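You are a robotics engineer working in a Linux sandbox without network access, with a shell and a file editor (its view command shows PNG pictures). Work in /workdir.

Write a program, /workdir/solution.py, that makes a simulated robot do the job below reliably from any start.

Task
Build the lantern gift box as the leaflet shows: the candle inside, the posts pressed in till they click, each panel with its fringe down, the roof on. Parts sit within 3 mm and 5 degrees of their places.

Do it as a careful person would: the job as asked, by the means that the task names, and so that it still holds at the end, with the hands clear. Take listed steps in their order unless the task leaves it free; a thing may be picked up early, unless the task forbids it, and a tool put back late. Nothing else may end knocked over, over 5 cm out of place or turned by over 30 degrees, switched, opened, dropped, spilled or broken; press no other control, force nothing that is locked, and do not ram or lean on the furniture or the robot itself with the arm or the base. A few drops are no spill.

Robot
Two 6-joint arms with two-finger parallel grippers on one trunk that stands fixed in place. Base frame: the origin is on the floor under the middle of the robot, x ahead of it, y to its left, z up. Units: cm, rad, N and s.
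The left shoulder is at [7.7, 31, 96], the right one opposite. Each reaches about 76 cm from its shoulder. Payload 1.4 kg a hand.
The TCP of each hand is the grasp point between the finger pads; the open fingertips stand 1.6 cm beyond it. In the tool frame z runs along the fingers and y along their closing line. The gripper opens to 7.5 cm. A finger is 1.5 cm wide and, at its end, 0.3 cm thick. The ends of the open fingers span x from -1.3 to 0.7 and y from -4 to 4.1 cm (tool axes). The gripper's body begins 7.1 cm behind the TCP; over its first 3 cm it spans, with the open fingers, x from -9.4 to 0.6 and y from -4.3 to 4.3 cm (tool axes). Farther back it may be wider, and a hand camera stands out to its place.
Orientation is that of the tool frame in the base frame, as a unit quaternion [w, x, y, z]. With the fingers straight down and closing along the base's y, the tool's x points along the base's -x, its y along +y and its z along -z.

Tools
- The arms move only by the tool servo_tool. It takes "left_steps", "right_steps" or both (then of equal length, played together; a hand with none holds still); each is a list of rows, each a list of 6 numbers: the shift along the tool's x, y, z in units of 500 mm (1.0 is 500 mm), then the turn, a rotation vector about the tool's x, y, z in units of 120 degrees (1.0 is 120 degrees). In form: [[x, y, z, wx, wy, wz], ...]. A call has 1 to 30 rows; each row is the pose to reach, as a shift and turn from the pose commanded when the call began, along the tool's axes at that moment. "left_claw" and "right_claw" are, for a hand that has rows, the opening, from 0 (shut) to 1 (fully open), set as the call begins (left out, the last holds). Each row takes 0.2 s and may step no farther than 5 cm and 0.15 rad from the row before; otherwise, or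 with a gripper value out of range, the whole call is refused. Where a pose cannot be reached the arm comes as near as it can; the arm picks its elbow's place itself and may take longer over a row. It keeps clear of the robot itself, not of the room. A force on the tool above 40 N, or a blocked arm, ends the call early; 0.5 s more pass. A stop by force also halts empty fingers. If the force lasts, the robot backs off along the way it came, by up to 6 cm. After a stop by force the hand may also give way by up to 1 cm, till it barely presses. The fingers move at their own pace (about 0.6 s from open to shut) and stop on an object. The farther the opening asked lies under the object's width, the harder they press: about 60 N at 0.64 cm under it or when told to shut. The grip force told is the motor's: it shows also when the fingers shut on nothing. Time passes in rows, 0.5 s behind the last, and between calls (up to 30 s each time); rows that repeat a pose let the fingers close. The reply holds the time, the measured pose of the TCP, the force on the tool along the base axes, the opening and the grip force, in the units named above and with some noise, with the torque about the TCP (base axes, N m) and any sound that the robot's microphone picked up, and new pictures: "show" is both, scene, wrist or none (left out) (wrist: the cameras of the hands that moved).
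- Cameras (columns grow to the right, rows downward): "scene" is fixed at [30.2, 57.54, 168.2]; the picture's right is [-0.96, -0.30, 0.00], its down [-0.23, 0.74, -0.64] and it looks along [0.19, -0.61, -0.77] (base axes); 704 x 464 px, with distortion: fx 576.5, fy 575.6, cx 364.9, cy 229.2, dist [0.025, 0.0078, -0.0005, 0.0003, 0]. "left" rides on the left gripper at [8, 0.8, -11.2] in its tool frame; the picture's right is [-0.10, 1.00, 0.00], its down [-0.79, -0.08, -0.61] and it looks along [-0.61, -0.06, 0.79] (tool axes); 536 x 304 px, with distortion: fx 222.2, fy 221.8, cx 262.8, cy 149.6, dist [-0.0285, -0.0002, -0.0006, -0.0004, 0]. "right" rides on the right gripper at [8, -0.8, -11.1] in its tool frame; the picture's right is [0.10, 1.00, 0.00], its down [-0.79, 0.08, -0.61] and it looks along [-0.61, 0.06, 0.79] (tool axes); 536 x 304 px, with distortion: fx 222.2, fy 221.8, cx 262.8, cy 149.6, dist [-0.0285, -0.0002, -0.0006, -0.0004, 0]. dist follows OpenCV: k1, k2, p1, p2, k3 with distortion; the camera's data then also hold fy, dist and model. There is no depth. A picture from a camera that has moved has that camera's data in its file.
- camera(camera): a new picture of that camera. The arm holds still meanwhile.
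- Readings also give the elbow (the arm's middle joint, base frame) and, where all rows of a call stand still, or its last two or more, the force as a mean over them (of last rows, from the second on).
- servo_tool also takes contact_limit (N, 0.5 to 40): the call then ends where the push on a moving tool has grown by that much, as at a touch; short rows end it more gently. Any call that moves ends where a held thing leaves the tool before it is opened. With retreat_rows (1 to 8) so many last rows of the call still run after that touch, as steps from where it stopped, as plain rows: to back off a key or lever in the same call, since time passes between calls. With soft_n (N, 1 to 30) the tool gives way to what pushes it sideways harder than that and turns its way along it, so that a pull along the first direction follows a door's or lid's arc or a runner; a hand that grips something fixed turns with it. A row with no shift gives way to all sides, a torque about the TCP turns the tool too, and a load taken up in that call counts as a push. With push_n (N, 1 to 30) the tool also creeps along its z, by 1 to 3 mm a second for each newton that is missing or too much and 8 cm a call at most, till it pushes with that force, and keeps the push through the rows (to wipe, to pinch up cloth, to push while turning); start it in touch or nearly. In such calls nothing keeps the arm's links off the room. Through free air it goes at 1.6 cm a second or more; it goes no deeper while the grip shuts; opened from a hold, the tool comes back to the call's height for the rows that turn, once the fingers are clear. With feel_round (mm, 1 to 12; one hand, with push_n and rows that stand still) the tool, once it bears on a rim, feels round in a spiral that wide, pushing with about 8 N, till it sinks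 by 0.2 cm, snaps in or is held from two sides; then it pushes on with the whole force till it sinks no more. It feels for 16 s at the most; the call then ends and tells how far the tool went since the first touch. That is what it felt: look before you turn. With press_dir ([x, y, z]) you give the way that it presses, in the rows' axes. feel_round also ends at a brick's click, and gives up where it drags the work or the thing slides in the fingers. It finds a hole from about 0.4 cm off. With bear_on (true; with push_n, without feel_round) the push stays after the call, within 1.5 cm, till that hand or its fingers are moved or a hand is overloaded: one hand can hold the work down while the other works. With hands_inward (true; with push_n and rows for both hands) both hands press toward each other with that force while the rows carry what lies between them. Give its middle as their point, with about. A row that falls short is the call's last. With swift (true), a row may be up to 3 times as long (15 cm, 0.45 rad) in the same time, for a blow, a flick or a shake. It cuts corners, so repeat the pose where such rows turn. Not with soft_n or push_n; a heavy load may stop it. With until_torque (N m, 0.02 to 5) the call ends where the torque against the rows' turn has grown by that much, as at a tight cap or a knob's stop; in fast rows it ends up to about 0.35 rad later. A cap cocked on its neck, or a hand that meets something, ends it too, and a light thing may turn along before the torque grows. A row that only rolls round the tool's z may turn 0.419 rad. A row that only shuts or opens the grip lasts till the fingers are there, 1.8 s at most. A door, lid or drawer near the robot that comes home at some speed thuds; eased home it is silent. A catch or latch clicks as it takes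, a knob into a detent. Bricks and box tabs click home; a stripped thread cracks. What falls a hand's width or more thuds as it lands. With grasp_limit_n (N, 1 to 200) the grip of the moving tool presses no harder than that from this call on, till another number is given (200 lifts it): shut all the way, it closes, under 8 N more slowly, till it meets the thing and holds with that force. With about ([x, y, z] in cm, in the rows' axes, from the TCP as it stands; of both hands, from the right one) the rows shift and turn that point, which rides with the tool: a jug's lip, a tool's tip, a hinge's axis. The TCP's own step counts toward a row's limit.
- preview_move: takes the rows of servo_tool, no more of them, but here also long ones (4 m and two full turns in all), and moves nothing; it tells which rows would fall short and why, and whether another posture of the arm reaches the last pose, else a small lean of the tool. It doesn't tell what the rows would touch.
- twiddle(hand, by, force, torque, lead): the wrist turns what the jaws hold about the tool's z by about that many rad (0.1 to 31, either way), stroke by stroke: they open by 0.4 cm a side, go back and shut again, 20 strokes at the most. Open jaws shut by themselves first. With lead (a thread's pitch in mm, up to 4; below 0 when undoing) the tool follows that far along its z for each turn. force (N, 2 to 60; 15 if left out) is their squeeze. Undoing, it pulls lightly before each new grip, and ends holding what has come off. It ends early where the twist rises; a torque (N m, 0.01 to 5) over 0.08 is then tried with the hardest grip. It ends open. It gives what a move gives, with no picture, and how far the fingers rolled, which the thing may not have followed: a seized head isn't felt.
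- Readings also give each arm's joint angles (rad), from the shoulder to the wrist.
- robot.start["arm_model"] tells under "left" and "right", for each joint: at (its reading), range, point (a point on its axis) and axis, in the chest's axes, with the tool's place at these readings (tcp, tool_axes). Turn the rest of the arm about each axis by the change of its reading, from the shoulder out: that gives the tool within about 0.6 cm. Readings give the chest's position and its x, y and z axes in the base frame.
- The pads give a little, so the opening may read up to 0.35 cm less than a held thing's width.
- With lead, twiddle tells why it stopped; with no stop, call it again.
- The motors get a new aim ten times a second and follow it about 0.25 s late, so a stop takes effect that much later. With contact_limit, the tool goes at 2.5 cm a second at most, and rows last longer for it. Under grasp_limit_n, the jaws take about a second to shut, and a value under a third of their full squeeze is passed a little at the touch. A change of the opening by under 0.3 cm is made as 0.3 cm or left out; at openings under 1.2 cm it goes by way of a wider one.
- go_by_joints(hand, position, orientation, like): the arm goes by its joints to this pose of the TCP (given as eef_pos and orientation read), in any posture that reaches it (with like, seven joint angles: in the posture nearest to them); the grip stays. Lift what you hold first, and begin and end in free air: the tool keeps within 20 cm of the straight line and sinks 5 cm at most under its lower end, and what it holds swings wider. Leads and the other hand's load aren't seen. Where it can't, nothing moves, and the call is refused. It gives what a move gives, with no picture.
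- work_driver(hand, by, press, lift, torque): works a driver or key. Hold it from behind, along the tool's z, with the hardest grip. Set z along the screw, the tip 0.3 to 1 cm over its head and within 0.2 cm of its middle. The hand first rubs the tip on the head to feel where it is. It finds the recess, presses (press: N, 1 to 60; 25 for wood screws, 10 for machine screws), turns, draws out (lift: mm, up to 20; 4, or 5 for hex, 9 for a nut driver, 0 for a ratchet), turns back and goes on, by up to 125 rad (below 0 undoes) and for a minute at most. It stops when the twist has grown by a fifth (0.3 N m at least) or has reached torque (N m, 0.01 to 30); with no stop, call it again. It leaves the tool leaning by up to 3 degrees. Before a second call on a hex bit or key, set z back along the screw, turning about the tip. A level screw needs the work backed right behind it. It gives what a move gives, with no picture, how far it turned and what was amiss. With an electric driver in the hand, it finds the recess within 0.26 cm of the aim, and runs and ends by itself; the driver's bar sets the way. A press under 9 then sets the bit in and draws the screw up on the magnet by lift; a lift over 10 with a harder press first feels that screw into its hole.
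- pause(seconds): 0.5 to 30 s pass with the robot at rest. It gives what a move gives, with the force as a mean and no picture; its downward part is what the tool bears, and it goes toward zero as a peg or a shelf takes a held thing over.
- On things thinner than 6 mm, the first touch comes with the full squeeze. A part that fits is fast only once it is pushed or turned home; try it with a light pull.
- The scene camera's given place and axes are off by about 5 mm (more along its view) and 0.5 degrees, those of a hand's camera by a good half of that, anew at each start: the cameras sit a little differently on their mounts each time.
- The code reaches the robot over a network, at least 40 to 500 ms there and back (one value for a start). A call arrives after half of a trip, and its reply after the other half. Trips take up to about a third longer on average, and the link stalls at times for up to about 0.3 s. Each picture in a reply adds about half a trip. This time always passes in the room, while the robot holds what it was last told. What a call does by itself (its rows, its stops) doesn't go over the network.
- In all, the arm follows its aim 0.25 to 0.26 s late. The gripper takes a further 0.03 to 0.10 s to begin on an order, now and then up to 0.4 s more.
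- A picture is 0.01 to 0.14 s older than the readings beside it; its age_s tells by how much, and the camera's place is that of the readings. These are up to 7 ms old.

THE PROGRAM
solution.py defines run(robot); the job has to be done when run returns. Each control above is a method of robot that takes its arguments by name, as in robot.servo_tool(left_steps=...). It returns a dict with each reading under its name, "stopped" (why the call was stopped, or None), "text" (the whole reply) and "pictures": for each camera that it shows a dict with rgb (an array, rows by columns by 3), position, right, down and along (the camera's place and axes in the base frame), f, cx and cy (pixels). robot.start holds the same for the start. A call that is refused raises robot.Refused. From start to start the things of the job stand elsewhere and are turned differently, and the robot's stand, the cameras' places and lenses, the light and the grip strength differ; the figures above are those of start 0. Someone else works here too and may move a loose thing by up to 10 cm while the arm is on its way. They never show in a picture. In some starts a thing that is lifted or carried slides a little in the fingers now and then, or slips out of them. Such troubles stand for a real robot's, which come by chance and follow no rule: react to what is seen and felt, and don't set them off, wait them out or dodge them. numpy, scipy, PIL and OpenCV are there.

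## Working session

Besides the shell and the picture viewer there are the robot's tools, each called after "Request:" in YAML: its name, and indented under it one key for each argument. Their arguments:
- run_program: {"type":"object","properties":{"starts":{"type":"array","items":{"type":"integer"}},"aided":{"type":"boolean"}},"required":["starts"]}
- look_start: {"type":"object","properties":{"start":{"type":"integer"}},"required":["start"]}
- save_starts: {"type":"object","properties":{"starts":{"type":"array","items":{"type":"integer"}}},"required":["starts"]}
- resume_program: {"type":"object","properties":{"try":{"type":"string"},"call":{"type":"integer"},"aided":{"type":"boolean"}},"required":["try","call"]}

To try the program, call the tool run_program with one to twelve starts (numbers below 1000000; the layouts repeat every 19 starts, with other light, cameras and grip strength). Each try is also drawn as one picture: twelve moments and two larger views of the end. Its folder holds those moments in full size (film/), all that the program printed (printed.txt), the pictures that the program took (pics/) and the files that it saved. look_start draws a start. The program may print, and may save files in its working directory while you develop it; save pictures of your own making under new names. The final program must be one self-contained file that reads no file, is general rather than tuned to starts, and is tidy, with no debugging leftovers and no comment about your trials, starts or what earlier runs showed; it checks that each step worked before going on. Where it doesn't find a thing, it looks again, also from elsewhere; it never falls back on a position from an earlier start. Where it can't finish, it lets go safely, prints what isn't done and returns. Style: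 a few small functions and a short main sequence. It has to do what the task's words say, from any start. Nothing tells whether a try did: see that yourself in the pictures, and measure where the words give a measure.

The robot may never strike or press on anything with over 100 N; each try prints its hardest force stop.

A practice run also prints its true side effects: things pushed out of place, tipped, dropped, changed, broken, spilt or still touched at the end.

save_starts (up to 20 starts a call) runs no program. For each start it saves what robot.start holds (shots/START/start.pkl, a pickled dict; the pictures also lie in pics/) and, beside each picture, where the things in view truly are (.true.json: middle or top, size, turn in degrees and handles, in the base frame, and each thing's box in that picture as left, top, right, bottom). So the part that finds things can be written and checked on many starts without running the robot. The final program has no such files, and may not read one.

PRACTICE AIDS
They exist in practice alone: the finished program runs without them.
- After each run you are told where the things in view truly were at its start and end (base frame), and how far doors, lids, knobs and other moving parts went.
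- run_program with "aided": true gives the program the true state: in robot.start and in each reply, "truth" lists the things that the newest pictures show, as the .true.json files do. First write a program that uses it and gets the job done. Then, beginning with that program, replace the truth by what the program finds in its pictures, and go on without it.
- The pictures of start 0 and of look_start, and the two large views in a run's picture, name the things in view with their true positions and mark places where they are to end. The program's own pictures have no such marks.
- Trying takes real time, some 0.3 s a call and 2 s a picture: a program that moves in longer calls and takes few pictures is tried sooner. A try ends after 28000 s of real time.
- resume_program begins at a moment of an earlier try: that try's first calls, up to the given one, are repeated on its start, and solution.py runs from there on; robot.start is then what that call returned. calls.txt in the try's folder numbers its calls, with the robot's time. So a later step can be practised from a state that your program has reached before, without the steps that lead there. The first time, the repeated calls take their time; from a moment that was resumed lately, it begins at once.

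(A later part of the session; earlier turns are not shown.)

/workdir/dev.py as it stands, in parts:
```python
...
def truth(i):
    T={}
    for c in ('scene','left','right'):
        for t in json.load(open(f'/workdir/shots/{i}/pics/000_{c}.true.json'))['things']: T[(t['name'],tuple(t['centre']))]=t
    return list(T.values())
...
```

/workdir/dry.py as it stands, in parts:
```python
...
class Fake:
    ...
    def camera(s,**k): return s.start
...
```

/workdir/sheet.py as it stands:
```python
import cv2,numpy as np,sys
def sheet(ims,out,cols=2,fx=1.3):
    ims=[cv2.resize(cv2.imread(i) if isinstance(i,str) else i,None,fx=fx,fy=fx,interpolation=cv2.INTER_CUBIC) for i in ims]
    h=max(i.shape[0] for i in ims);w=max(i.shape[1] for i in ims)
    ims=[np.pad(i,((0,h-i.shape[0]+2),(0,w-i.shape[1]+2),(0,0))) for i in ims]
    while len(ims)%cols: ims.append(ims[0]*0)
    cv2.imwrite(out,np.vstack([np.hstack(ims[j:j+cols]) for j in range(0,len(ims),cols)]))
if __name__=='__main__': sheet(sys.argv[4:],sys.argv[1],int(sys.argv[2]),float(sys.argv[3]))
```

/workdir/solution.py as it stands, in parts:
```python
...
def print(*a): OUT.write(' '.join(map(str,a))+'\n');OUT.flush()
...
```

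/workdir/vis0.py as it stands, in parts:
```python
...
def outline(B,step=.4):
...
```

View /workdir/v/a.png

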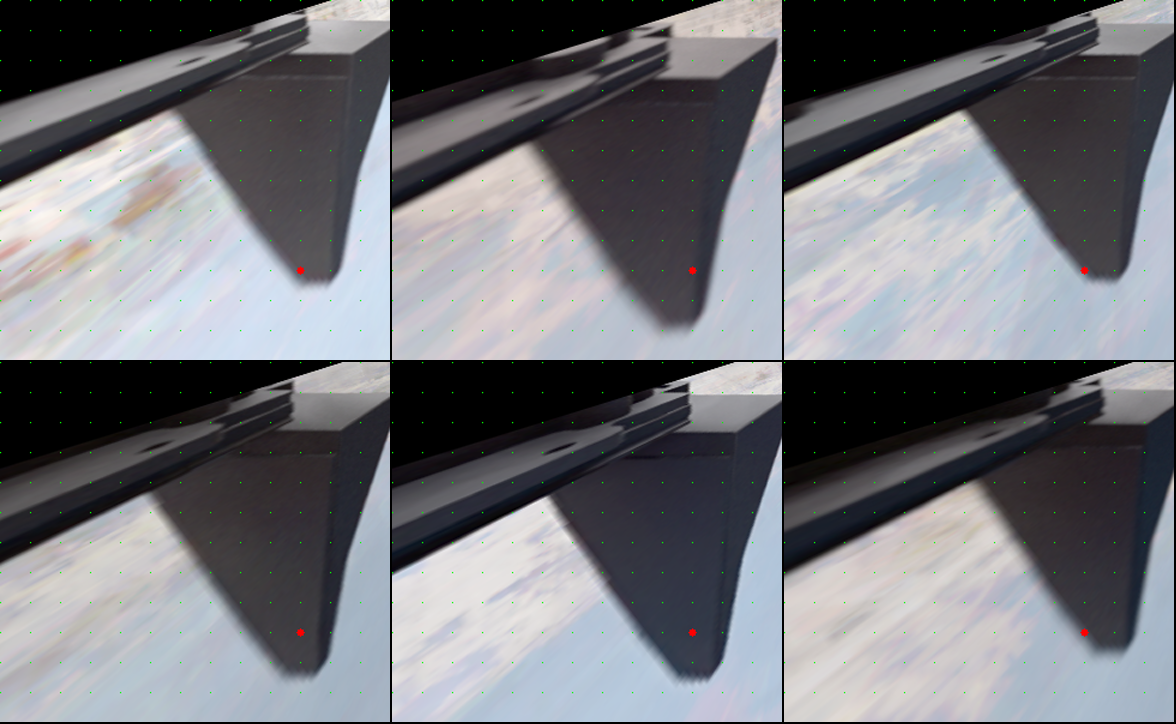

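```bash
cd /workdir && mkdir -p src
cat > src/1_geometry.py <<'E'
"""Builds the lantern gift box: candle, four posts, four panels, roof.

One Kalman filter holds the places of all things and the errors of both arms and all cameras.
It is fed with the edges of known shapes in the pictures. Units: cm, rad, N.
"""
from itertools import product

import cv2
import numpy as np
from numpy.linalg import inv, norm
from scipy.spatial import ConvexHull
from scipy.spatial.transform import Rotation

X, Y, Z = np.eye(3)
QUARTER = np.pi / 2
TABLE = 74.0


class Trouble(Exception):
    """A step did not work."""


# ---------------------------------------------------------------- frames

def pose(shift=(0, 0, 0), turn=(0, 0, 0)):
    T = np.eye(4)
    T[:3, :3] = cv2.Rodrigues(np.array(turn, float))[0]
    T[:3, 3] = shift
    return T


def twist(T):
    return np.r_[T[:3, 3], Rotation.from_matrix(T[:3, :3]).as_rotvec()]


def moved(T, points):
    return points @ T[:3, :3].T + T[:3, 3]


def adjoint(T):
    R = T[:3, :3]
    return np.block([[R, np.cross(T[:3, 3], R.T).T], [0 * R, R]])


def yaw(T):
    return np.arctan2(T[1, 0], T[0, 0])


# ---------------------------------------------------------------- shapes

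BLUE, RED, MAROON, DARK, WOOD, GOLD, CREAM, BROWN, WAX, HAND = range(10)
TINT = np.array([[.50, .62, .76], [.70, .10, .14], [.22, .04, .06], [.09, .06, .07], [.68, .55, .36],
                 [.66, .52, .14], [.66, .58, .40], [.30, .18, .11], [.80, .78, .70], [0, 0, 0]])
CORNERS = np.array([(1, 1), (-1, 1), (-1, -1), (1, -1)])


class Solid:
    """The convex body between two rings of corners, with points along its edges."""

    def __init__(self, lower, upper, top, side=None):
        self.corners = np.vstack([lower, upper])
        self.planes = np.unique(ConvexHull(self.corners).equations.round(6), axis=0)
        self.colours = np.where(self.planes[:, 2] > .5, top, top if side is None else side)
        starts = np.vstack([lower, upper, lower])
        spans = np.vstack([np.roll(lower, 1, 0), np.roll(upper, 1, 0), upper]) - starts
        self.outline = np.array([[*(start + span * (i + 1) / (n + 1)), *span / norm(span)]
                                 for start, span in zip(starts, spans)
                                 for n in [int(norm(span) / .33)] for i in range(n)])


def ring(wide, deep, z, at=(0, 0)):
    return np.c_[CORNERS * (wide, deep) / 2 + at, [z] * 4]


def circle(radius, z):
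    angles = np.arange(16) * np.pi / 8
    return np.c_[radius * np.cos(angles), radius * np.sin(angles), [z] * 16]


def box(wide, deep, low, high, *colours, at=(0, 0)):
    return Solid(ring(wide, deep, low, at), ring(wide, deep, high, at), *colours)


def taper(low_width, low, high_width, high, colour):
    return Solid(ring(low_width, low_width, low), ring(high_width, high_width, high), colour)


def drum(radius, low, high, colour):
    return Solid(circle(radius, low), circle(radius, high), colour)


DECK, FLOOR, SOCKET, POST, TENON, PANEL, RIM = 2.4, 1.75, 4.6, 10.0, 1.4, 9.7, .6
WALLS = [((4.1, 12.6), (s * 4.25, 0)) for s in (1, -1)] + [((12.6, 4.1), (0, s * 4.25)) for s in (1, -1)]
SHAPES = {
    'base': [box(13.6, 13.6, 0, .9, DARK), box(4.4, 4.4, .9, FLOOR, GOLD),
             *[box(*size, .9, DECK, RED, MAROON, at=at) for size, at in WALLS],
             *[box(1.2, 1.2, 2.3, DECK + .005, DARK, at=at) for at in CORNERS * SOCKET]],
    'stand': [box(10, 10, 0, 2.2, WOOD)],
    'rack': [box(10, 13.9, 0, 2.4, BROWN)],
    'candle': [drum(2.05, 0, 4, WAX), taper(.6, 4, .3, 5.6, GOLD)],
    'post': [box(1.8, 1.8, 0, POST - .1, DARK), box(1.03, 1.03, .15 - TENON, 0, WOOD)],
    'panel': [box(8.1, .3, 0, PANEL, CREAM)],
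    'roof': [box(12.4, 12.4, 0, RIM, DARK), box(14, 14, RIM, 1, RED), taper(13, 1, 7, 2, RED),
             taper(7, 2, 1.8, 4.3, RED), drum(1, 4.9, 6.9, GOLD)],
}
E
cat > src/2_filter.py <<'E'


# ---------------------------------------------------------------- the filter and what it tracks

class Filter:
    """The errors of all frames, with their covariance."""

    def __init__(self):
        self.x, self.P = np.zeros(0), np.zeros((0, 0))

    def add(self, spread):
        first = len(self.x)
        self.x, self.P = np.pad(self.x, (0, len(spread))), np.pad(self.P, (0, len(spread)))
        self.P[first:, first:] = np.diag(np.square(spread))
        return slice(first, len(self.x))

    def fade(self, slot, keep, spread):
        self.x[slot] *= keep
        self.P[slot] *= keep
        self.P[:, slot] *= keep
        self.P[slot, slot] += (1 - keep ** 2) * np.diag(np.square(spread))


class Thing:
    """A frame that stands in the room or rides on another one."""

    def __init__(self, state, kind, parent=None, local=None, spread=(0,) * 6):
        self.state, self.kind, self.parent, self.local = state, kind, parent, local
        self.slot = state.add(spread)
        self.solids = SHAPES.get(kind, [])
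        self.outline = np.vstack([np.zeros((0, 6))] + [solid.outline for solid in self.solids])
        self.match = None

    def pose(self):
        error = self.state.x[self.slot]
        T = self.local @ pose(error[:3], error[3:])
        return self.parent.pose() @ T if self.parent else T

    def jacobian(self):
        J = self.parent.jacobian() if self.parent else np.zeros((6, len(self.state.x)))
        J[:, self.slot] = adjoint(self.pose())
        return J

    def put(self, parent, local, spread):
        self.parent, self.local = parent, local
        self.state.fade(self.slot, 0, spread)

    def loosen(self, spread, about=None):
        """Admits that the thing may have moved, along its own axes or those of the given frame."""
        A = np.eye(6) if about is None else adjoint(inv(self.pose()) @ about)
        self.state.P[self.slot, self.slot] += A * np.square(spread) @ A.T

    def root(self):
        return self.parent.root() if isinstance(self.parent, Thing) else self


def flat(shift, turn):
    """The spread of something that stays on its support."""
    return (shift, shift, 0, 0, 0, turn)


def free(shift, turn):
    return (shift,) * 3 + (turn,) * 3
E
cat > src/3_vision.py <<'E'


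# ---------------------------------------------------------------- seeing

class View:
    """One picture, white-balanced on the table, and what hides things in it."""

    def __init__(self, picture, camera, blinds):
        self.camera, self.blinds = camera, blinds
        self.focal = np.array([picture['f'], picture.get('fy', picture['f'])])
        self.centre = np.array([picture['cx'], picture['cy']])
        self.lens = np.array(picture.get('dist', np.zeros(5)), float)
        image = picture['rgb'].astype(np.float32) / 255
        r, g, b = cv2.split(cv2.blur(image, (5, 5)))
        table = (b > 1.15 * r) & (b < 2.2 * r) & (g > r) & (b > g) & (b > .25)
        if table.mean() > .02:
            image *= TINT[BLUE] / np.median(image[table], 0)
        self.image, self.linear, self.soft = image, image ** 2.2, cv2.GaussianBlur(image, (0, 0), 1.2)
        self.size = np.array(image.shape[1::-1])

    def project(self, points):
        local = moved(inv(self.camera.pose()), points)
        x = local[..., :2] / np.maximum(local[..., 2:], .1)
        r2 = np.minimum((x * x).sum(-1, keepdims=True), 4)
        k1, k2, p1, p2 = self.lens[:4]
        x = x * (1 + k1 * r2 + k2 * r2 * r2 + 2 * (p1 * x[..., 1:] + p2 * x[..., :1])) + r2 * [p2, p1]
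        return x * self.focal + self.centre

    def rays(self, pixels):
        x = cv2.undistortPoints(((pixels - self.centre) / self.focal).reshape(-1, 1, 2), np.eye(3), self.lens)
        rays = np.c_[x[:, 0], np.ones(len(x))] @ self.camera.pose()[:3, :3].T
        return rays / norm(rays, axis=1, keepdims=True)

    def shows(self, pixels):
        return ((pixels > 4) & (pixels < self.size - 5)).all(-1)


def sample(image, pixels):
    grid = pixels.reshape(len(pixels), -1, 2).astype(np.float32)
    colours = cv2.remap(image, grid, None, cv2.INTER_LINEAR, borderMode=cv2.BORDER_REPLICATE)
    return colours.reshape(pixels.shape[:-1] + image.shape[2:])


def cast(eye, rays, bodies):
    """Distance and colour of what each ray meets first."""
    depth, colour = np.full(len(rays), 1e3), np.full(len(rays), BLUE)
    for solids, T in bodies:
        origin, local = moved(inv(T), eye), rays @ T[:3, :3]
        for solid in solids:
            middle = solid.corners.mean(0)
            beside = norm(middle - origin) ** 2 - (local @ (middle - origin)) ** 2
            near = np.flatnonzero(beside < np.square(solid.corners - middle).sum(1).max())
            slope = solid.planes[:, :3] @ local[near].T + 1e-12
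            reach = -(solid.planes @ np.r_[origin, 1])[:, None] / slope
            entries = np.where(slope < 0, reach, -1e3)
            entry, leave = entries.max(0), np.where(slope > 0, reach, 1e3).min(0)
            hit = (entry > 0) & (entry < leave) & (entry < depth[near])
            depth[near[hit]], colour[near[hit]] = entry[hit], solid.colours[entries.argmax(0)[hit]]
    return depth, colour


class Edges:
    """The points of a thing's outline that should show a change of colour in a view."""

    def __init__(self, view, thing, bodies):
        self.view, self.thing = view, thing
        T, eye = thing.pose(), view.camera.pose()[:3, 3]
        points = moved(T, thing.outline[:, :3])
        pixels = view.project(points)
        along = view.project(points + .01 * thing.outline[:, 3:] @ T[:3, :3].T) - pixels
        normal = along[:, ::-1] * (1, -1) / (norm(along, axis=1, keepdims=True) + 1e-12)
        index = np.flatnonzero(view.shows(pixels))
        sides, self.sure = np.zeros((0, 4), int), np.zeros(0, bool)
        if len(index):
            rays = view.rays(pixels[index, None] + normal[index, None] * np.c_[[-1.8, -.15, .15, 1.8]])
            depth, sides = (a.reshape(-1, 4) for a in cast(eye, rays, bodies))
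            good = ((sides[:, 0] == sides[:, 1]) & (sides[:, 2] == sides[:, 3]) & (sides[:, 1] != sides[:, 2])
                    & (sides != HAND).all(1) & (depth[:, 1:3].min(1) > norm(points[index] - eye, axis=1) - .4))
            ground = eye + rays[::4] * (eye[2] - TABLE) / np.maximum(-rays[::4, 2:], 1e-3)
            self.sure = ((sides != BLUE).all(1) | ((ground[:, 0] < 76) & (abs(ground[:, 1]) < 62)))[good]
            index, sides = index[good], sides[good]
        step = TINT[sides[:, 2]] - TINT[sides[:, 1]]
        self.index, self.normal, self.step = index, normal[index], step / norm(step, axis=1, keepdims=True)

    def locate(self):
        """The points' pixels, and how these move with the errors in the filter."""
        points = moved(self.thing.pose(), self.thing.outline[self.index, :3])
        pixels, *nudged = self.view.project(points + np.vstack([0 * X, X, Y, Z])[:, None] * 1e-3)
        slope = np.stack([(other - pixels) * 1e3 for other in nudged], 2)
        by_twist = np.concatenate([slope, np.cross(points[:, None], slope)], 2)
        return pixels, by_twist @ (self.thing.jacobian() - self.view.camera.jacobian())

    def measure(self, pixels, reach):
        """How far off the nearest fitting edge in the picture lies, and how clear it is."""
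        def profile(image, offsets):
            line = pixels[:, None] + self.normal[:, None] * offsets[..., None]
            return sum(sample(image, line + k * self.normal[:, None, ::-1] * (1, -1)) for k in (-1, 0, 1)) / 3

        offsets = np.arange(-reach - 1.5, reach + 1.6, .5)
        colours = profile(self.view.image, offsets)
        change = colours[:, 4:] - colours[:, :-4]
        rise = np.maximum((change * self.step[:, None]).sum(2), 0) ** 2 / (norm(change, axis=2) + 1e-6)
        peaks = rise[:, 1:-1] * (rise[:, 1:-1] >= rise[:, :-2]) * (rise[:, 1:-1] > rise[:, 2:])
        best = (np.sqrt(peaks) * np.exp(-(offsets[3:-3] / reach) ** 2)).argmax(1)
        off, clear = offsets[3:-3][best], np.clip((peaks[np.arange(len(best)), best] - .03) / .08, 0, 1)
        offsets = np.arange(-3.5, 3.6, .5)
        around = offsets - np.c_[[-.5, 0, .5]]
        for _ in range(2):
            change = around * np.exp(-around ** 2 / 1.3) @ profile(self.view.linear, off[:, None] + offsets)
            left, middle, right = (change * change[:, 1:2]).sum(2).T
            off = off + np.clip((right - left) / 4 / np.maximum(2 * middle - left - right, 1e-9), -.6, .6)
        return off, clear


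def best_guess(state, edges):
    """Tries many errors that the filter allows and returns the one that lays the edges best."""
    pixels, J = (np.concatenate(parts) for parts in zip(*[e.locate() for e in edges]))
    normal, step = np.vstack([e.normal for e in edges]), np.vstack([e.step for e in edges])
    some = np.linspace(0, len(pixels) - 1, 160).astype(int)
    pixels, J, normal, step = pixels[some], J[some], normal[some], step[some]
    across = np.einsum('ni,nik->nk', normal, J)
    variance, modes = np.linalg.eigh(across @ state.P @ across.T)
    wide = variance > len(some)
    if not wide.any():
        return 0
    basis = state.P @ across.T @ modes[:, wide] / np.sqrt(variance[wide])
    size = np.sqrt(variance[wide] / len(some))
    random, soft = np.random.default_rng(0), edges[0].view.soft
    tries = random.normal(size=(int(min(3000, 100 * size.prod())), len(size))) * 1.4
    for _ in range(3):
        at = pixels + (J @ basis @ tries.T).transpose(2, 0, 1)
        rise = ((sample(soft, at + 1.5 * normal) - sample(soft, at - 1.5 * normal)) * step).sum(2)
        best = tries[np.argsort(.002 * np.square(tries).sum(1) - rise.clip(-.1, .15).mean(1))[:10]]
        tries = np.vstack([best, best.repeat(25, 0) + random.normal(size=(250, len(size))) * 1.5 / size])
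    return basis @ best[0]


def fit(view, group, things):
    """Moves the filter so that the group's edges lie on the picture's. Returns the share that do."""
    state = group[0].state
    start = state.x.copy()

    def visible():
        bodies = view.blinds + [(thing.solids, thing.pose()) for thing in things]
        return [e for e in (Edges(view, thing, bodies) for thing in group) if len(e.index)]

    edges = visible()
    if sum(len(e.index) for e in edges) < 15:
        return None
    state.x += best_guess(state, edges)
    for reach in (4, 3, 2, 2):
        edges = visible() or edges if reach > 2 else edges
        weight, pull, hits = np.zeros_like(state.P), 0, []
        for e in edges:
            pixels, J = e.locate()
            off, clear = e.measure(pixels, reach)
            J = np.einsum('ni,nik->nk', e.normal, J)
            weighted = J.T * clear / (1 + (off / (.25 * reach)) ** 2)
            weight, pull = weight + weighted @ J, pull + weighted @ off
            hits.append(((abs(off) < 1) & (clear > .3))[e.sure])
        after = np.linalg.solve(np.eye(len(start)) + state.P @ weight, state.P)
        state.x = start + after @ (pull + weight @ (state.x - start))
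    state.P = (after + after.T) / 2
    for e, hit in zip(edges, hits):
        e.thing.match = hit.mean() if len(hit) >= 10 else None
    hits = np.concatenate(hits)
    return hits.mean() if len(hits) >= 15 else None
E
cat > src/4_arm.py <<'E'


# ---------------------------------------------------------------- arms

LINKS = [(0, 0, 0), (2, 0, 0), (0, 0, 26.4), (-6, 0, 24.5), (0, 0, 7.4), (0, 0, 0)]
AXES = np.array([Z, Y, Y, Y, -X, Z])
TCP = pose((4.4, 0, 16.63))
LOWEST, HIGHEST = np.array([-2.4, -1.4, .4, -1.53, -1.53, -2.05]), np.array([2.4, 2.05, 3.05, 1.53, 1.53, 2.05])
STIFFNESS = np.array([80, 80, 80, 10, 10, 10]) * 100
WOBBLE = free(.1, .003)


def frames(q):
    """The frames of the six joints and of the tool, from the arm's foot."""
    chain = [np.eye(4)]
    for link, axis, angle in zip(LINKS, AXES, q):
        chain.append(chain[-1] @ pose(link, axis * angle))
    return np.array(chain[1:] + [chain[-1] @ TCP])


def angles(T):
    wrist = (T @ inv(TCP))[:3, 3]
    swing = np.arctan2(wrist[1], wrist[0])
    R = pose(turn=-swing * Z)[:3, :3] @ T[:3, :3]
    side, pitch = np.arcsin(R[1, 2].clip(-1, 1)), np.arctan2(R[0, 2], -R[2, 2])
    out = norm(wrist[:2]) - LINKS[1][0] - LINKS[4][2] * np.sin(pitch)
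    up = wrist[2] + LINKS[4][2] * np.cos(pitch)
    upper, fore = norm(LINKS[2]), norm(LINKS[3])
    bend = np.arccos(np.clip((out ** 2 + up ** 2 - upper ** 2 - fore ** 2) / (2 * upper * fore), -1, 1))
    shoulder = np.arctan2(out, up) - np.arctan2(fore * np.sin(bend), upper + fore * np.cos(bend))
    elbow = bend + np.arctan2(-LINKS[3][0], LINKS[3][2])
    return np.array([swing, shoulder, elbow, np.pi - pitch - shoulder - elbow, side, np.arctan2(R[1, 0], R[1, 1])])


def levers(q, point):
    """The joints' torques for a unit force straight down at a point of the tool frame."""
    chain = frames(q)
    axes = np.einsum('nij,nj->ni', chain[:6, :3, :3], AXES)
    return (np.cross(moved(chain[6], np.array(point)) - chain[:6, :3, 3], -Z) * axes).sum(1)


def leeway(q):
    return min((q - LOWEST).min(), (HIGHEST - q).min())


def camera_pose(picture):
    T = pose(picture['position'])
    T[:3, :3] = Rotation.from_matrix(np.c_[picture['right'], picture['down'], picture['along']]).as_matrix()
    return T


def hand_solids(opening, margin):
    """Fingers, body, wrist and camera in the tool frame."""
    def finger(side, z, far, thick):
        middle = ((.7 + far) / 2, side * (opening + thick) / 2)
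        return ring(.7 - far + 2 * margin, thick + 2 * margin, z, middle)

    fingers = [Solid(finger(side, -7.1, -7, 2.2), finger(side, 1.6 + margin, -.75, .3), HAND) for side in (1, -1)]
    return fingers + [box(10 + 2 * margin, max(10, opening + 5), -10, margin - 7.1, HAND, at=(-4.4, 0)),
                      box(8, 8, -26, -10, HAND, at=(-4.4, 0))]


class Arm:
    """An arm whose true pose follows from its motor angles and the errors in the filter."""

    def __init__(self, robot, state, side):
        self.robot, self.state, self.side = robot, state, side
        self.foot = pose(np.add(robot.start['chest position'], (6, 30 if side == 'left' else -30, 0)))
        self.slot = state.add((.03,) * 3 + (.06,) * 3 + (3e-4,) * 6 + free(1, .01) + WOBBLE)
        self.q = np.zeros(6)
        self.read(robot.start)
        self.command, self.lag, self.pictured = self.q, np.zeros(6), self.q
        mount = inv(self.foot @ frames(self.q)[6]) @ camera_pose(robot.start['pictures'][side])
        self.camera = Thing(state, 'camera', self, mount, free(.25, .005))

    def read(self, reply):
        w, *vector = reply[self.side + '_orientation']
        q = angles(inv(self.foot) @ pose(reply[self.side + '_eef_pos'], Rotation.from_quat([*vector, w]).as_rotvec()))
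        self.state.fade(slice(self.slot.stop - 6, self.slot.stop), np.exp(-norm(q - self.q) / .7), WOBBLE)
        self.q, self.opening = q, reply[self.side + '_width']

    def errors(self, q):
        """What the joints, the foot and the tool are off by near these motor angles."""
        offset, flex, foot, tool = self.state.x[self.slot].reshape(4, 6)
        return offset + flex * levers(q, (-4.4, 0, -12)), self.foot @ pose(foot[:3], foot[3:]), pose(tool[:3], tool[3:])

    def pose(self, q=None):
        q = self.q if q is None else q
        joints, foot, tool = self.errors(q)
        return foot @ frames(q + joints)[6] @ tool

    def solve(self, T):
        joints, foot, tool = self.errors(angles(inv(self.foot) @ T))
        return angles(inv(foot) @ T @ inv(tool)) - joints

    def jacobian(self):
        offset, flex, foot, tool = np.arange(self.slot.start, self.slot.stop).reshape(4, 6)
        joints, base, _ = self.errors(self.q)
        J = np.zeros((6, len(self.state.x)))
        J[:, offset] = np.transpose([adjoint(T)[:, 3:] @ axis for T, axis in zip(base @ frames(self.q + joints), AXES)])
        J[:, flex] = J[:, offset] * levers(self.q, (-4.4, 0, -12))
        J[:, foot], J[:, tool] = adjoint(base), adjoint(self.pose())
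        return J
E
cat > t2.py <<'E'
import time,pickle,glob,sys
from dev import start,truth,sheet
for f in sorted(glob.glob('src/[1-4]*.py')): exec(open(f).read())
np.set_printoptions(precision=2,suppress=True,linewidth=160)
class Rb: pass
def truepose(st):
    T=truth(st);o={}
    for k,n in dict(base='lantern base',stand='lantern post',rack='lantern panel',roof='lantern roof',candle='battery candle').items():
        t=[t for t in T if t['name']==n];c=np.mean([a['centre'] for a in t],0);o[k]=pose([c[0],c[1],74],Z*np.radians(t[0]['yaw']))
    return o
def overlay(v,things,fx=1.5):
    im=cv2.resize(np.clip(v.image[...,::-1]*255,0,255).astype(np.uint8),None,fx=fx,fy=fx,interpolation=cv2.INTER_CUBIC)
    bodies=v.blinds+[(t.solids,t.pose()) for t in things]
    for t in things:
        e=Edges(v,t,bodies)
        if not len(e.index):continue
        u,_=e.locate();off,cl=e.measure(u,2)
        for a,ok in zip(u,(abs(off)<1)&(cl>.3)): cv2.circle(im,tuple((((a+.5)*fx-.5)*16).astype(int)),12,(0,255,0) if ok else (255,0,255),-1,cv2.LINE_AA,4)
    return im
if __name__=='__main__':
  ims=[]
  for st in (0,3,10):
    rb=Rb();rb.start=start(st);S=Filter();arms={s:Arm(rb,S,s) for s in('left','right')};W=truepose(st)
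    roots=[Thing(S,k,None,T,flat(.5,.02)) for k,T in W.items()];R={t.kind:t for t in roots}
    things=roots+[Thing(S,'post',R['stand'],pose((*c*2.8,2.2)),free(.03,.003)) for c in CORNERS]+[Thing(S,'panel',R['rack'],pose((0,k*3.7,.8)),free(.03,.003)) for k in(-1.5,-.5,.5,1.5)]
    L=[l for l in pickle.load(open(f'runs/004_start{st}/log.pkl','rb')) if l[0]=='cal'];inn=[];t0=time.time()
    for n,l in enumerate(L):
        a=arms[l[1]];a.read(l[4]);v=View(l[4]['pictures'][l[1]],a.camera,[(hand_solids(a.opening,.4),a.pose())]);sc={}
        before={t:inv(a.camera.pose())@t.pose() for t in roots}
        for r in roots:
            x,P=S.x.copy(),S.P.copy();s=fit(v,[t for t in things if t.root() is r],things)
            if s is None or s<.55: S.x,S.P=x,P
            if s is not None: sc[r.kind]=round(s,2)
        e=max([norm(twist(inv(before[t])@inv(a.camera.pose())@t.pose())[:3]) for t in roots if t.kind in sc and norm(before[t][:3,3])<35]+[0])
        inn.append(e)
        if min(sc.values(),default=0)<.65: print(st,n,l[1],sc,round(e,2))
        if n in(5,30):ims.append(overlay(v,things))
    print(np.array(inn),(time.time()-t0)/len(L))
    for a in arms.values(): x=S.x[a.slot].reshape(4,6);print(x[0]*57.3,x[1]*1e4,x[2,:3],x[2,3:]*57.3,S.x[a.camera.slot][:3])
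    print([ (t.kind,twist(inv(W[t.kind])@t.pose())[[0,1,5]]*[1,1,57]) for t in roots])
  sheet(ims,'v/a.png',2,1)
E
python3 t2.py
```

```text
0 0 right {'base': np.float64(0.86), 'stand': np.float64(0.95), 'rack': np.float64(0.8), 'candle': np.float64(0.51)} 2.93
0 7 right {'base': np.float64(0.96), 'stand': np.float64(0.97), 'rack': np.float64(0.97), 'candle': np.float64(0.0)} 0
0 12 right {'base': np.float64(0.86), 'stand': np.float64(0.95), 'rack': np.float64(0.81), 'candle': np.float64(0.52)} 0.07
0 13 right {'base': np.float64(0.87), 'stand': np.float64(0.97), 'rack': np.float64(0.87), 'roof': np.float64(0.73), 'candle': np.float64(0.56)} 0.1
0 21 right {'base': np.float64(0.81), 'stand': np.float64(0.89), 'rack': np.float64(0.9), 'roof': np.float64(0.81), 'candle': np.float64(0.57)} 0.1
0 23 left {'base': np.float64(0.64), 'stand': np.float64(0.94), 'rack': np.float64(0.98), 'roof': np.float64(0.79)} 0
0 26 left {'base': np.float64(0.92), 'stand': np.float64(0.99), 'roof': np.float64(0.6)} 0.09
0 38 left {'base': np.float64(0.92), 'stand': np.float64(0.94), 'rack': np.float64(0.96), 'roof': np.float64(0.59)} 0.11
0 41 left {'base': np.float64(0.57), 'rack': np.float64(0.82), 'candle': np.float64(1.0)} 0.14
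[2.93 0.   0.   0.   0.   0.2  0.   0.   0.1  0.12 0.   0.16 0.07 0.1  0.15 0.14 0.07 0.   0.06 0.21 0.15 0.1  0.   0.   0.   0.16 0.09 0.18 0.   0.   0.19
 0.15 0.   0.19 0.   0.19 0.   0.08 0.11 0.   0.   0.14 0.07 0.  ] 0.2492386969653043
[ 0.12  0.78 -0.29 -1.56  0.48  0.54] [ 0.    0.88  1.72  1.41  1.56 -0.  ] [-0.71 -0.22  0.13] [ 0.2  -0.91  0.01] [0.16 0.12 0.03]
[-0.03  0.52  0.18 -4.4   0.85 -3.28] [ 0.    0.94  0.06  0.52  1.51 -0.  ] [-1.7  -0.24  0.18] [ 0.21 -0.74 -0.  ] [ 0.16  0.03 -0.12]
[('base', array([-0.1 , -0.  , -0.34])), ('stand', array([ 0.06,  0.1 , -0.32])), ('rack', array([-0.1 ,  0.01, -0.03])), ('roof', array([ 0.22, -0.22,  0.15])), ('candle', array([-0.14, -0.1 , -0.08]))]
3 1 right {'base': np.float64(0.89), 'rack': np.float64(0.96), 'candle': np.float64(0.32)} 0
3 4 right {'base': np.float64(0.87), 'stand': np.float64(1.0), 'rack': np.float64(0.99), 'roof': np.float64(0.76), 'candle': np.float64(0.6)} 0
3 5 right {'base': np.float64(0.51), 'stand': np.float64(0.94), 'rack': np.float64(0.77), 'candle': np.float64(0.67)} 0.91
3 7 right {'base': np.float64(0.95), 'stand': np.float64(0.97), 'roof': np.float64(0.43)} 0.13
3 9 right {'base': np.float64(0.96), 'stand': np.float64(0.97), 'roof': np.float64(0.53), 'candle': np.float64(0.59)} 0
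3 10 right {'base': np.float64(0.89), 'stand': np.float64(0.97), 'roof': np.float64(0.39)} 0.28
3 18 right {'base': np.float64(0.9), 'stand': np.float64(0.98), 'rack': np.float64(0.9), 'roof': np.float64(0.3)} 0.3
3 19 right {'base': np.float64(0.13), 'stand': np.float64(0.17), 'rack': np.float64(0.06), 'roof': np.float64(0.28)} 0
3 20 right {'base': np.float64(0.86), 'stand': np.float64(0.99), 'rack': np.float64(0.99), 'roof': np.float64(0.35), 'candle': np.float64(0.31)} 0
3 24 left {'base': np.float64(0.83), 'stand': np.float64(0.91), 'roof': np.float64(0.34)} 0.25
3 25 left {'base': np.float64(0.95), 'stand': np.float64(0.96), 'rack': np.float64(0.98), 'roof': np.float64(0.59)} 0
3 26 left {'base': np.float64(0.81), 'stand': np.float64(0.94), 'rack': np.float64(0.96), 'candle': np.float64(0.61)} 0.21
3 27 left {'base': np.float64(0.82), 'stand': np.float64(0.98), 'rack': np.float64(0.97), 'roof': np.float64(0.62), 'candle': np.float64(0.37)} 0
3 34 left {'base': np.float64(0.75), 'stand': np.float64(0.99), 'rack': np.float64(0.96), 'candle': np.float64(0.2)} 0.14
3 36 left {'base': np.float64(0.82), 'stand': np.float64(0.99), 'rack': np.float64(0.97), 'roof': np.float64(0.61), 'candle': np.float64(0.62)} 0
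3 40 left {'rack': np.float64(0.8), 'candle': np.float64(0.56)} 0.17
3 43 left {'rack': np.float64(0.84), 'candle': np.float64(0.47)} 0
[2.93 0.   0.   0.   0.   0.91 0.   0.13 0.49 0.   0.28 0.15 0.   0.11 0.25 0.   0.   0.33 0.3  0.   0.   0.   0.   0.47 0.25 0.   0.21 0.   0.   0.05 0.11
 0.   0.   0.   0.14 0.   0.   0.21 0.04 0.   0.17 0.08 0.11 0.  ] 0.23568092151121658
[ 0.21  1.69 -0.18  2.15 -0.61  1.6 ] [ 0.   -1.4   1.24  0.92  1.25 -0.  ] [0.61 0.23 0.47] [-0.03 -0.94  0.02] [-0.04 -0.15 -0.18]
[ 0.1  -1.29 -1.    7.31 -1.7  -1.49] [0.   4.67 0.8  2.39 0.84 0.  ] [ 2.18  0.4  -0.98] [-0.1   0.04  0.01] [ 0.13 -0.01 -0.04]
[('base', array([-0.14, -0.04, -0.33])), ('stand', array([-0.04, -0.26, -0.6 ])), ('rack', array([-0.07, -0.05,  0.3 ])), ('roof', array([-0.47, -0.06, -0.15])), ('candle', array([-0.11,  0.06,  0.04]))]
10 1 right {'base': np.float64(0.85), 'stand': np.float64(0.98), 'rack': np.float64(0.86), 'roof': np.float64(0.94), 'candle': np.float64(0.58)} 0
10 2 right {'base': np.float64(0.9), 'stand': np.float64(0.98), 'rack': np.float64(0.96), 'roof': np.float64(0.7), 'candle': np.float64(0.59)} 0
10 4 right {'base': np.float64(0.94), 'stand': np.float64(0.98), 'rack': np.float64(0.79), 'candle': np.float64(0.5)} 0.04
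10 6 right {'base': np.float64(0.81), 'stand': np.float64(0.93), 'rack': np.float64(1.0), 'roof': np.float64(0.62)} 0.24
10 7 right {'base': np.float64(0.81), 'stand': np.float64(0.91), 'rack': np.float64(0.91), 'roof': np.float64(0.6)} 0.21
10 9 right {'base': np.float64(0.86), 'stand': np.float64(0.84), 'rack': np.float64(0.8), 'roof': np.float64(0.61), 'candle': np.float64(0.57)} 0
10 10 right {'base': np.float64(0.87), 'stand': np.float64(0.95), 'rack': np.float64(1.0), 'roof': np.float64(0.58)} 0
10 12 right {'base': np.float64(0.89), 'stand': np.float64(0.93), 'rack': np.float64(0.72), 'candle': np.float64(0.52)} 0.13
10 13 right {'base': np.float64(0.87), 'stand': np.float64(0.99), 'rack': np.float64(0.87), 'roof': np.float64(0.81), 'candle': np.float64(0.44)} 0.08
10 14 right {'base': np.float64(0.93), 'stand': np.float64(0.93), 'rack': np.float64(0.72), 'candle': np.float64(0.58)} 0.07
10 15 right {'base': np.float64(0.83), 'stand': np.float64(0.92), 'rack': np.float64(0.75), 'candle': np.float64(0.63)} 0.12
10 19 right {'base': np.float64(0.94), 'stand': np.float64(0.98), 'rack': np.float64(0.73), 'roof': np.float64(0.81), 'candle': np.float64(0.5)} 0
10 26 left {'base': np.float64(0.94), 'stand': np.float64(1.0), 'rack': np.float64(0.99), 'roof': np.float64(0.64)} 0
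10 27 left {'base': np.float64(0.85), 'stand': np.float64(0.96), 'rack': np.float64(0.76), 'candle': np.float64(0.62)} 0.05
10 29 left {'base': np.float64(0.89), 'stand': np.float64(0.98), 'rack': np.float64(0.97), 'roof': np.float64(0.73), 'candle': np.float64(0.5)} 0.05
10 30 left {'base': np.float64(0.91), 'rack': np.float64(0.9), 'candle': np.float64(0.43)} 0
10 32 left {'base': np.float64(0.84), 'rack': np.float64(0.85), 'candle': np.float64(0.58)} 0
10 35 left {'base': np.float64(0.84), 'stand': np.float64(1.0), 'rack': np.float64(0.91), 'roof': np.float64(0.59)} 0
10 38 left {'base': np.float64(0.92), 'stand': np.float64(0.99), 'rack': np.float64(0.98), 'roof': np.float64(0.92), 'candle': np.float64(0.56)} 0
10 40 left {'base': np.float64(0.89), 'stand': np.float64(0.98), 'rack': np.float64(0.97), 'roof': np.float64(0.9), 'candle': np.float64(0.6)} 0
[1.12 0.   0.   0.34 0.04 0.   0.24 0.21 0.   0.   0.   0.14 0.13 0.08 0.07 0.12 0.   0.19 0.   0.   0.   0.11 0.   0.   0.25 0.09 0.   0.05 0.13 0.05 0.
 0.   0.   0.15 0.02 0.   0.   0.14 0.   0.11 0.   0.   0.   0.11] 0.25594588301398535
[-0.71  0.35 -0.44 -1.35  3.1  -2.15] [0.   0.78 0.94 1.63 0.25 0.  ] [-0.7  -0.26  0.16] [ 0.09 -0.25 -0.08] [ 0.41 -0.2  -0.06]
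[ 0.45 -0.52  0.72 -0.82 -1.88 -0.06] [ 0.    2.08  0.98  0.48  2.58 -0.  ] [0.04 0.13 0.28] [ 0.2  -0.43  0.05] [-0.23  0.05  0.34]
[('base', array([ 0.01, -0.02,  0.04])), ('stand', array([-0.  , -0.04, -0.44])), ('rack', array([-0.07, -0.01,  0.19])), ('roof', array([-0.1 , -0.05,  0.11])), ('candle', array([-0.04,  0.07, -0.14]))]
```

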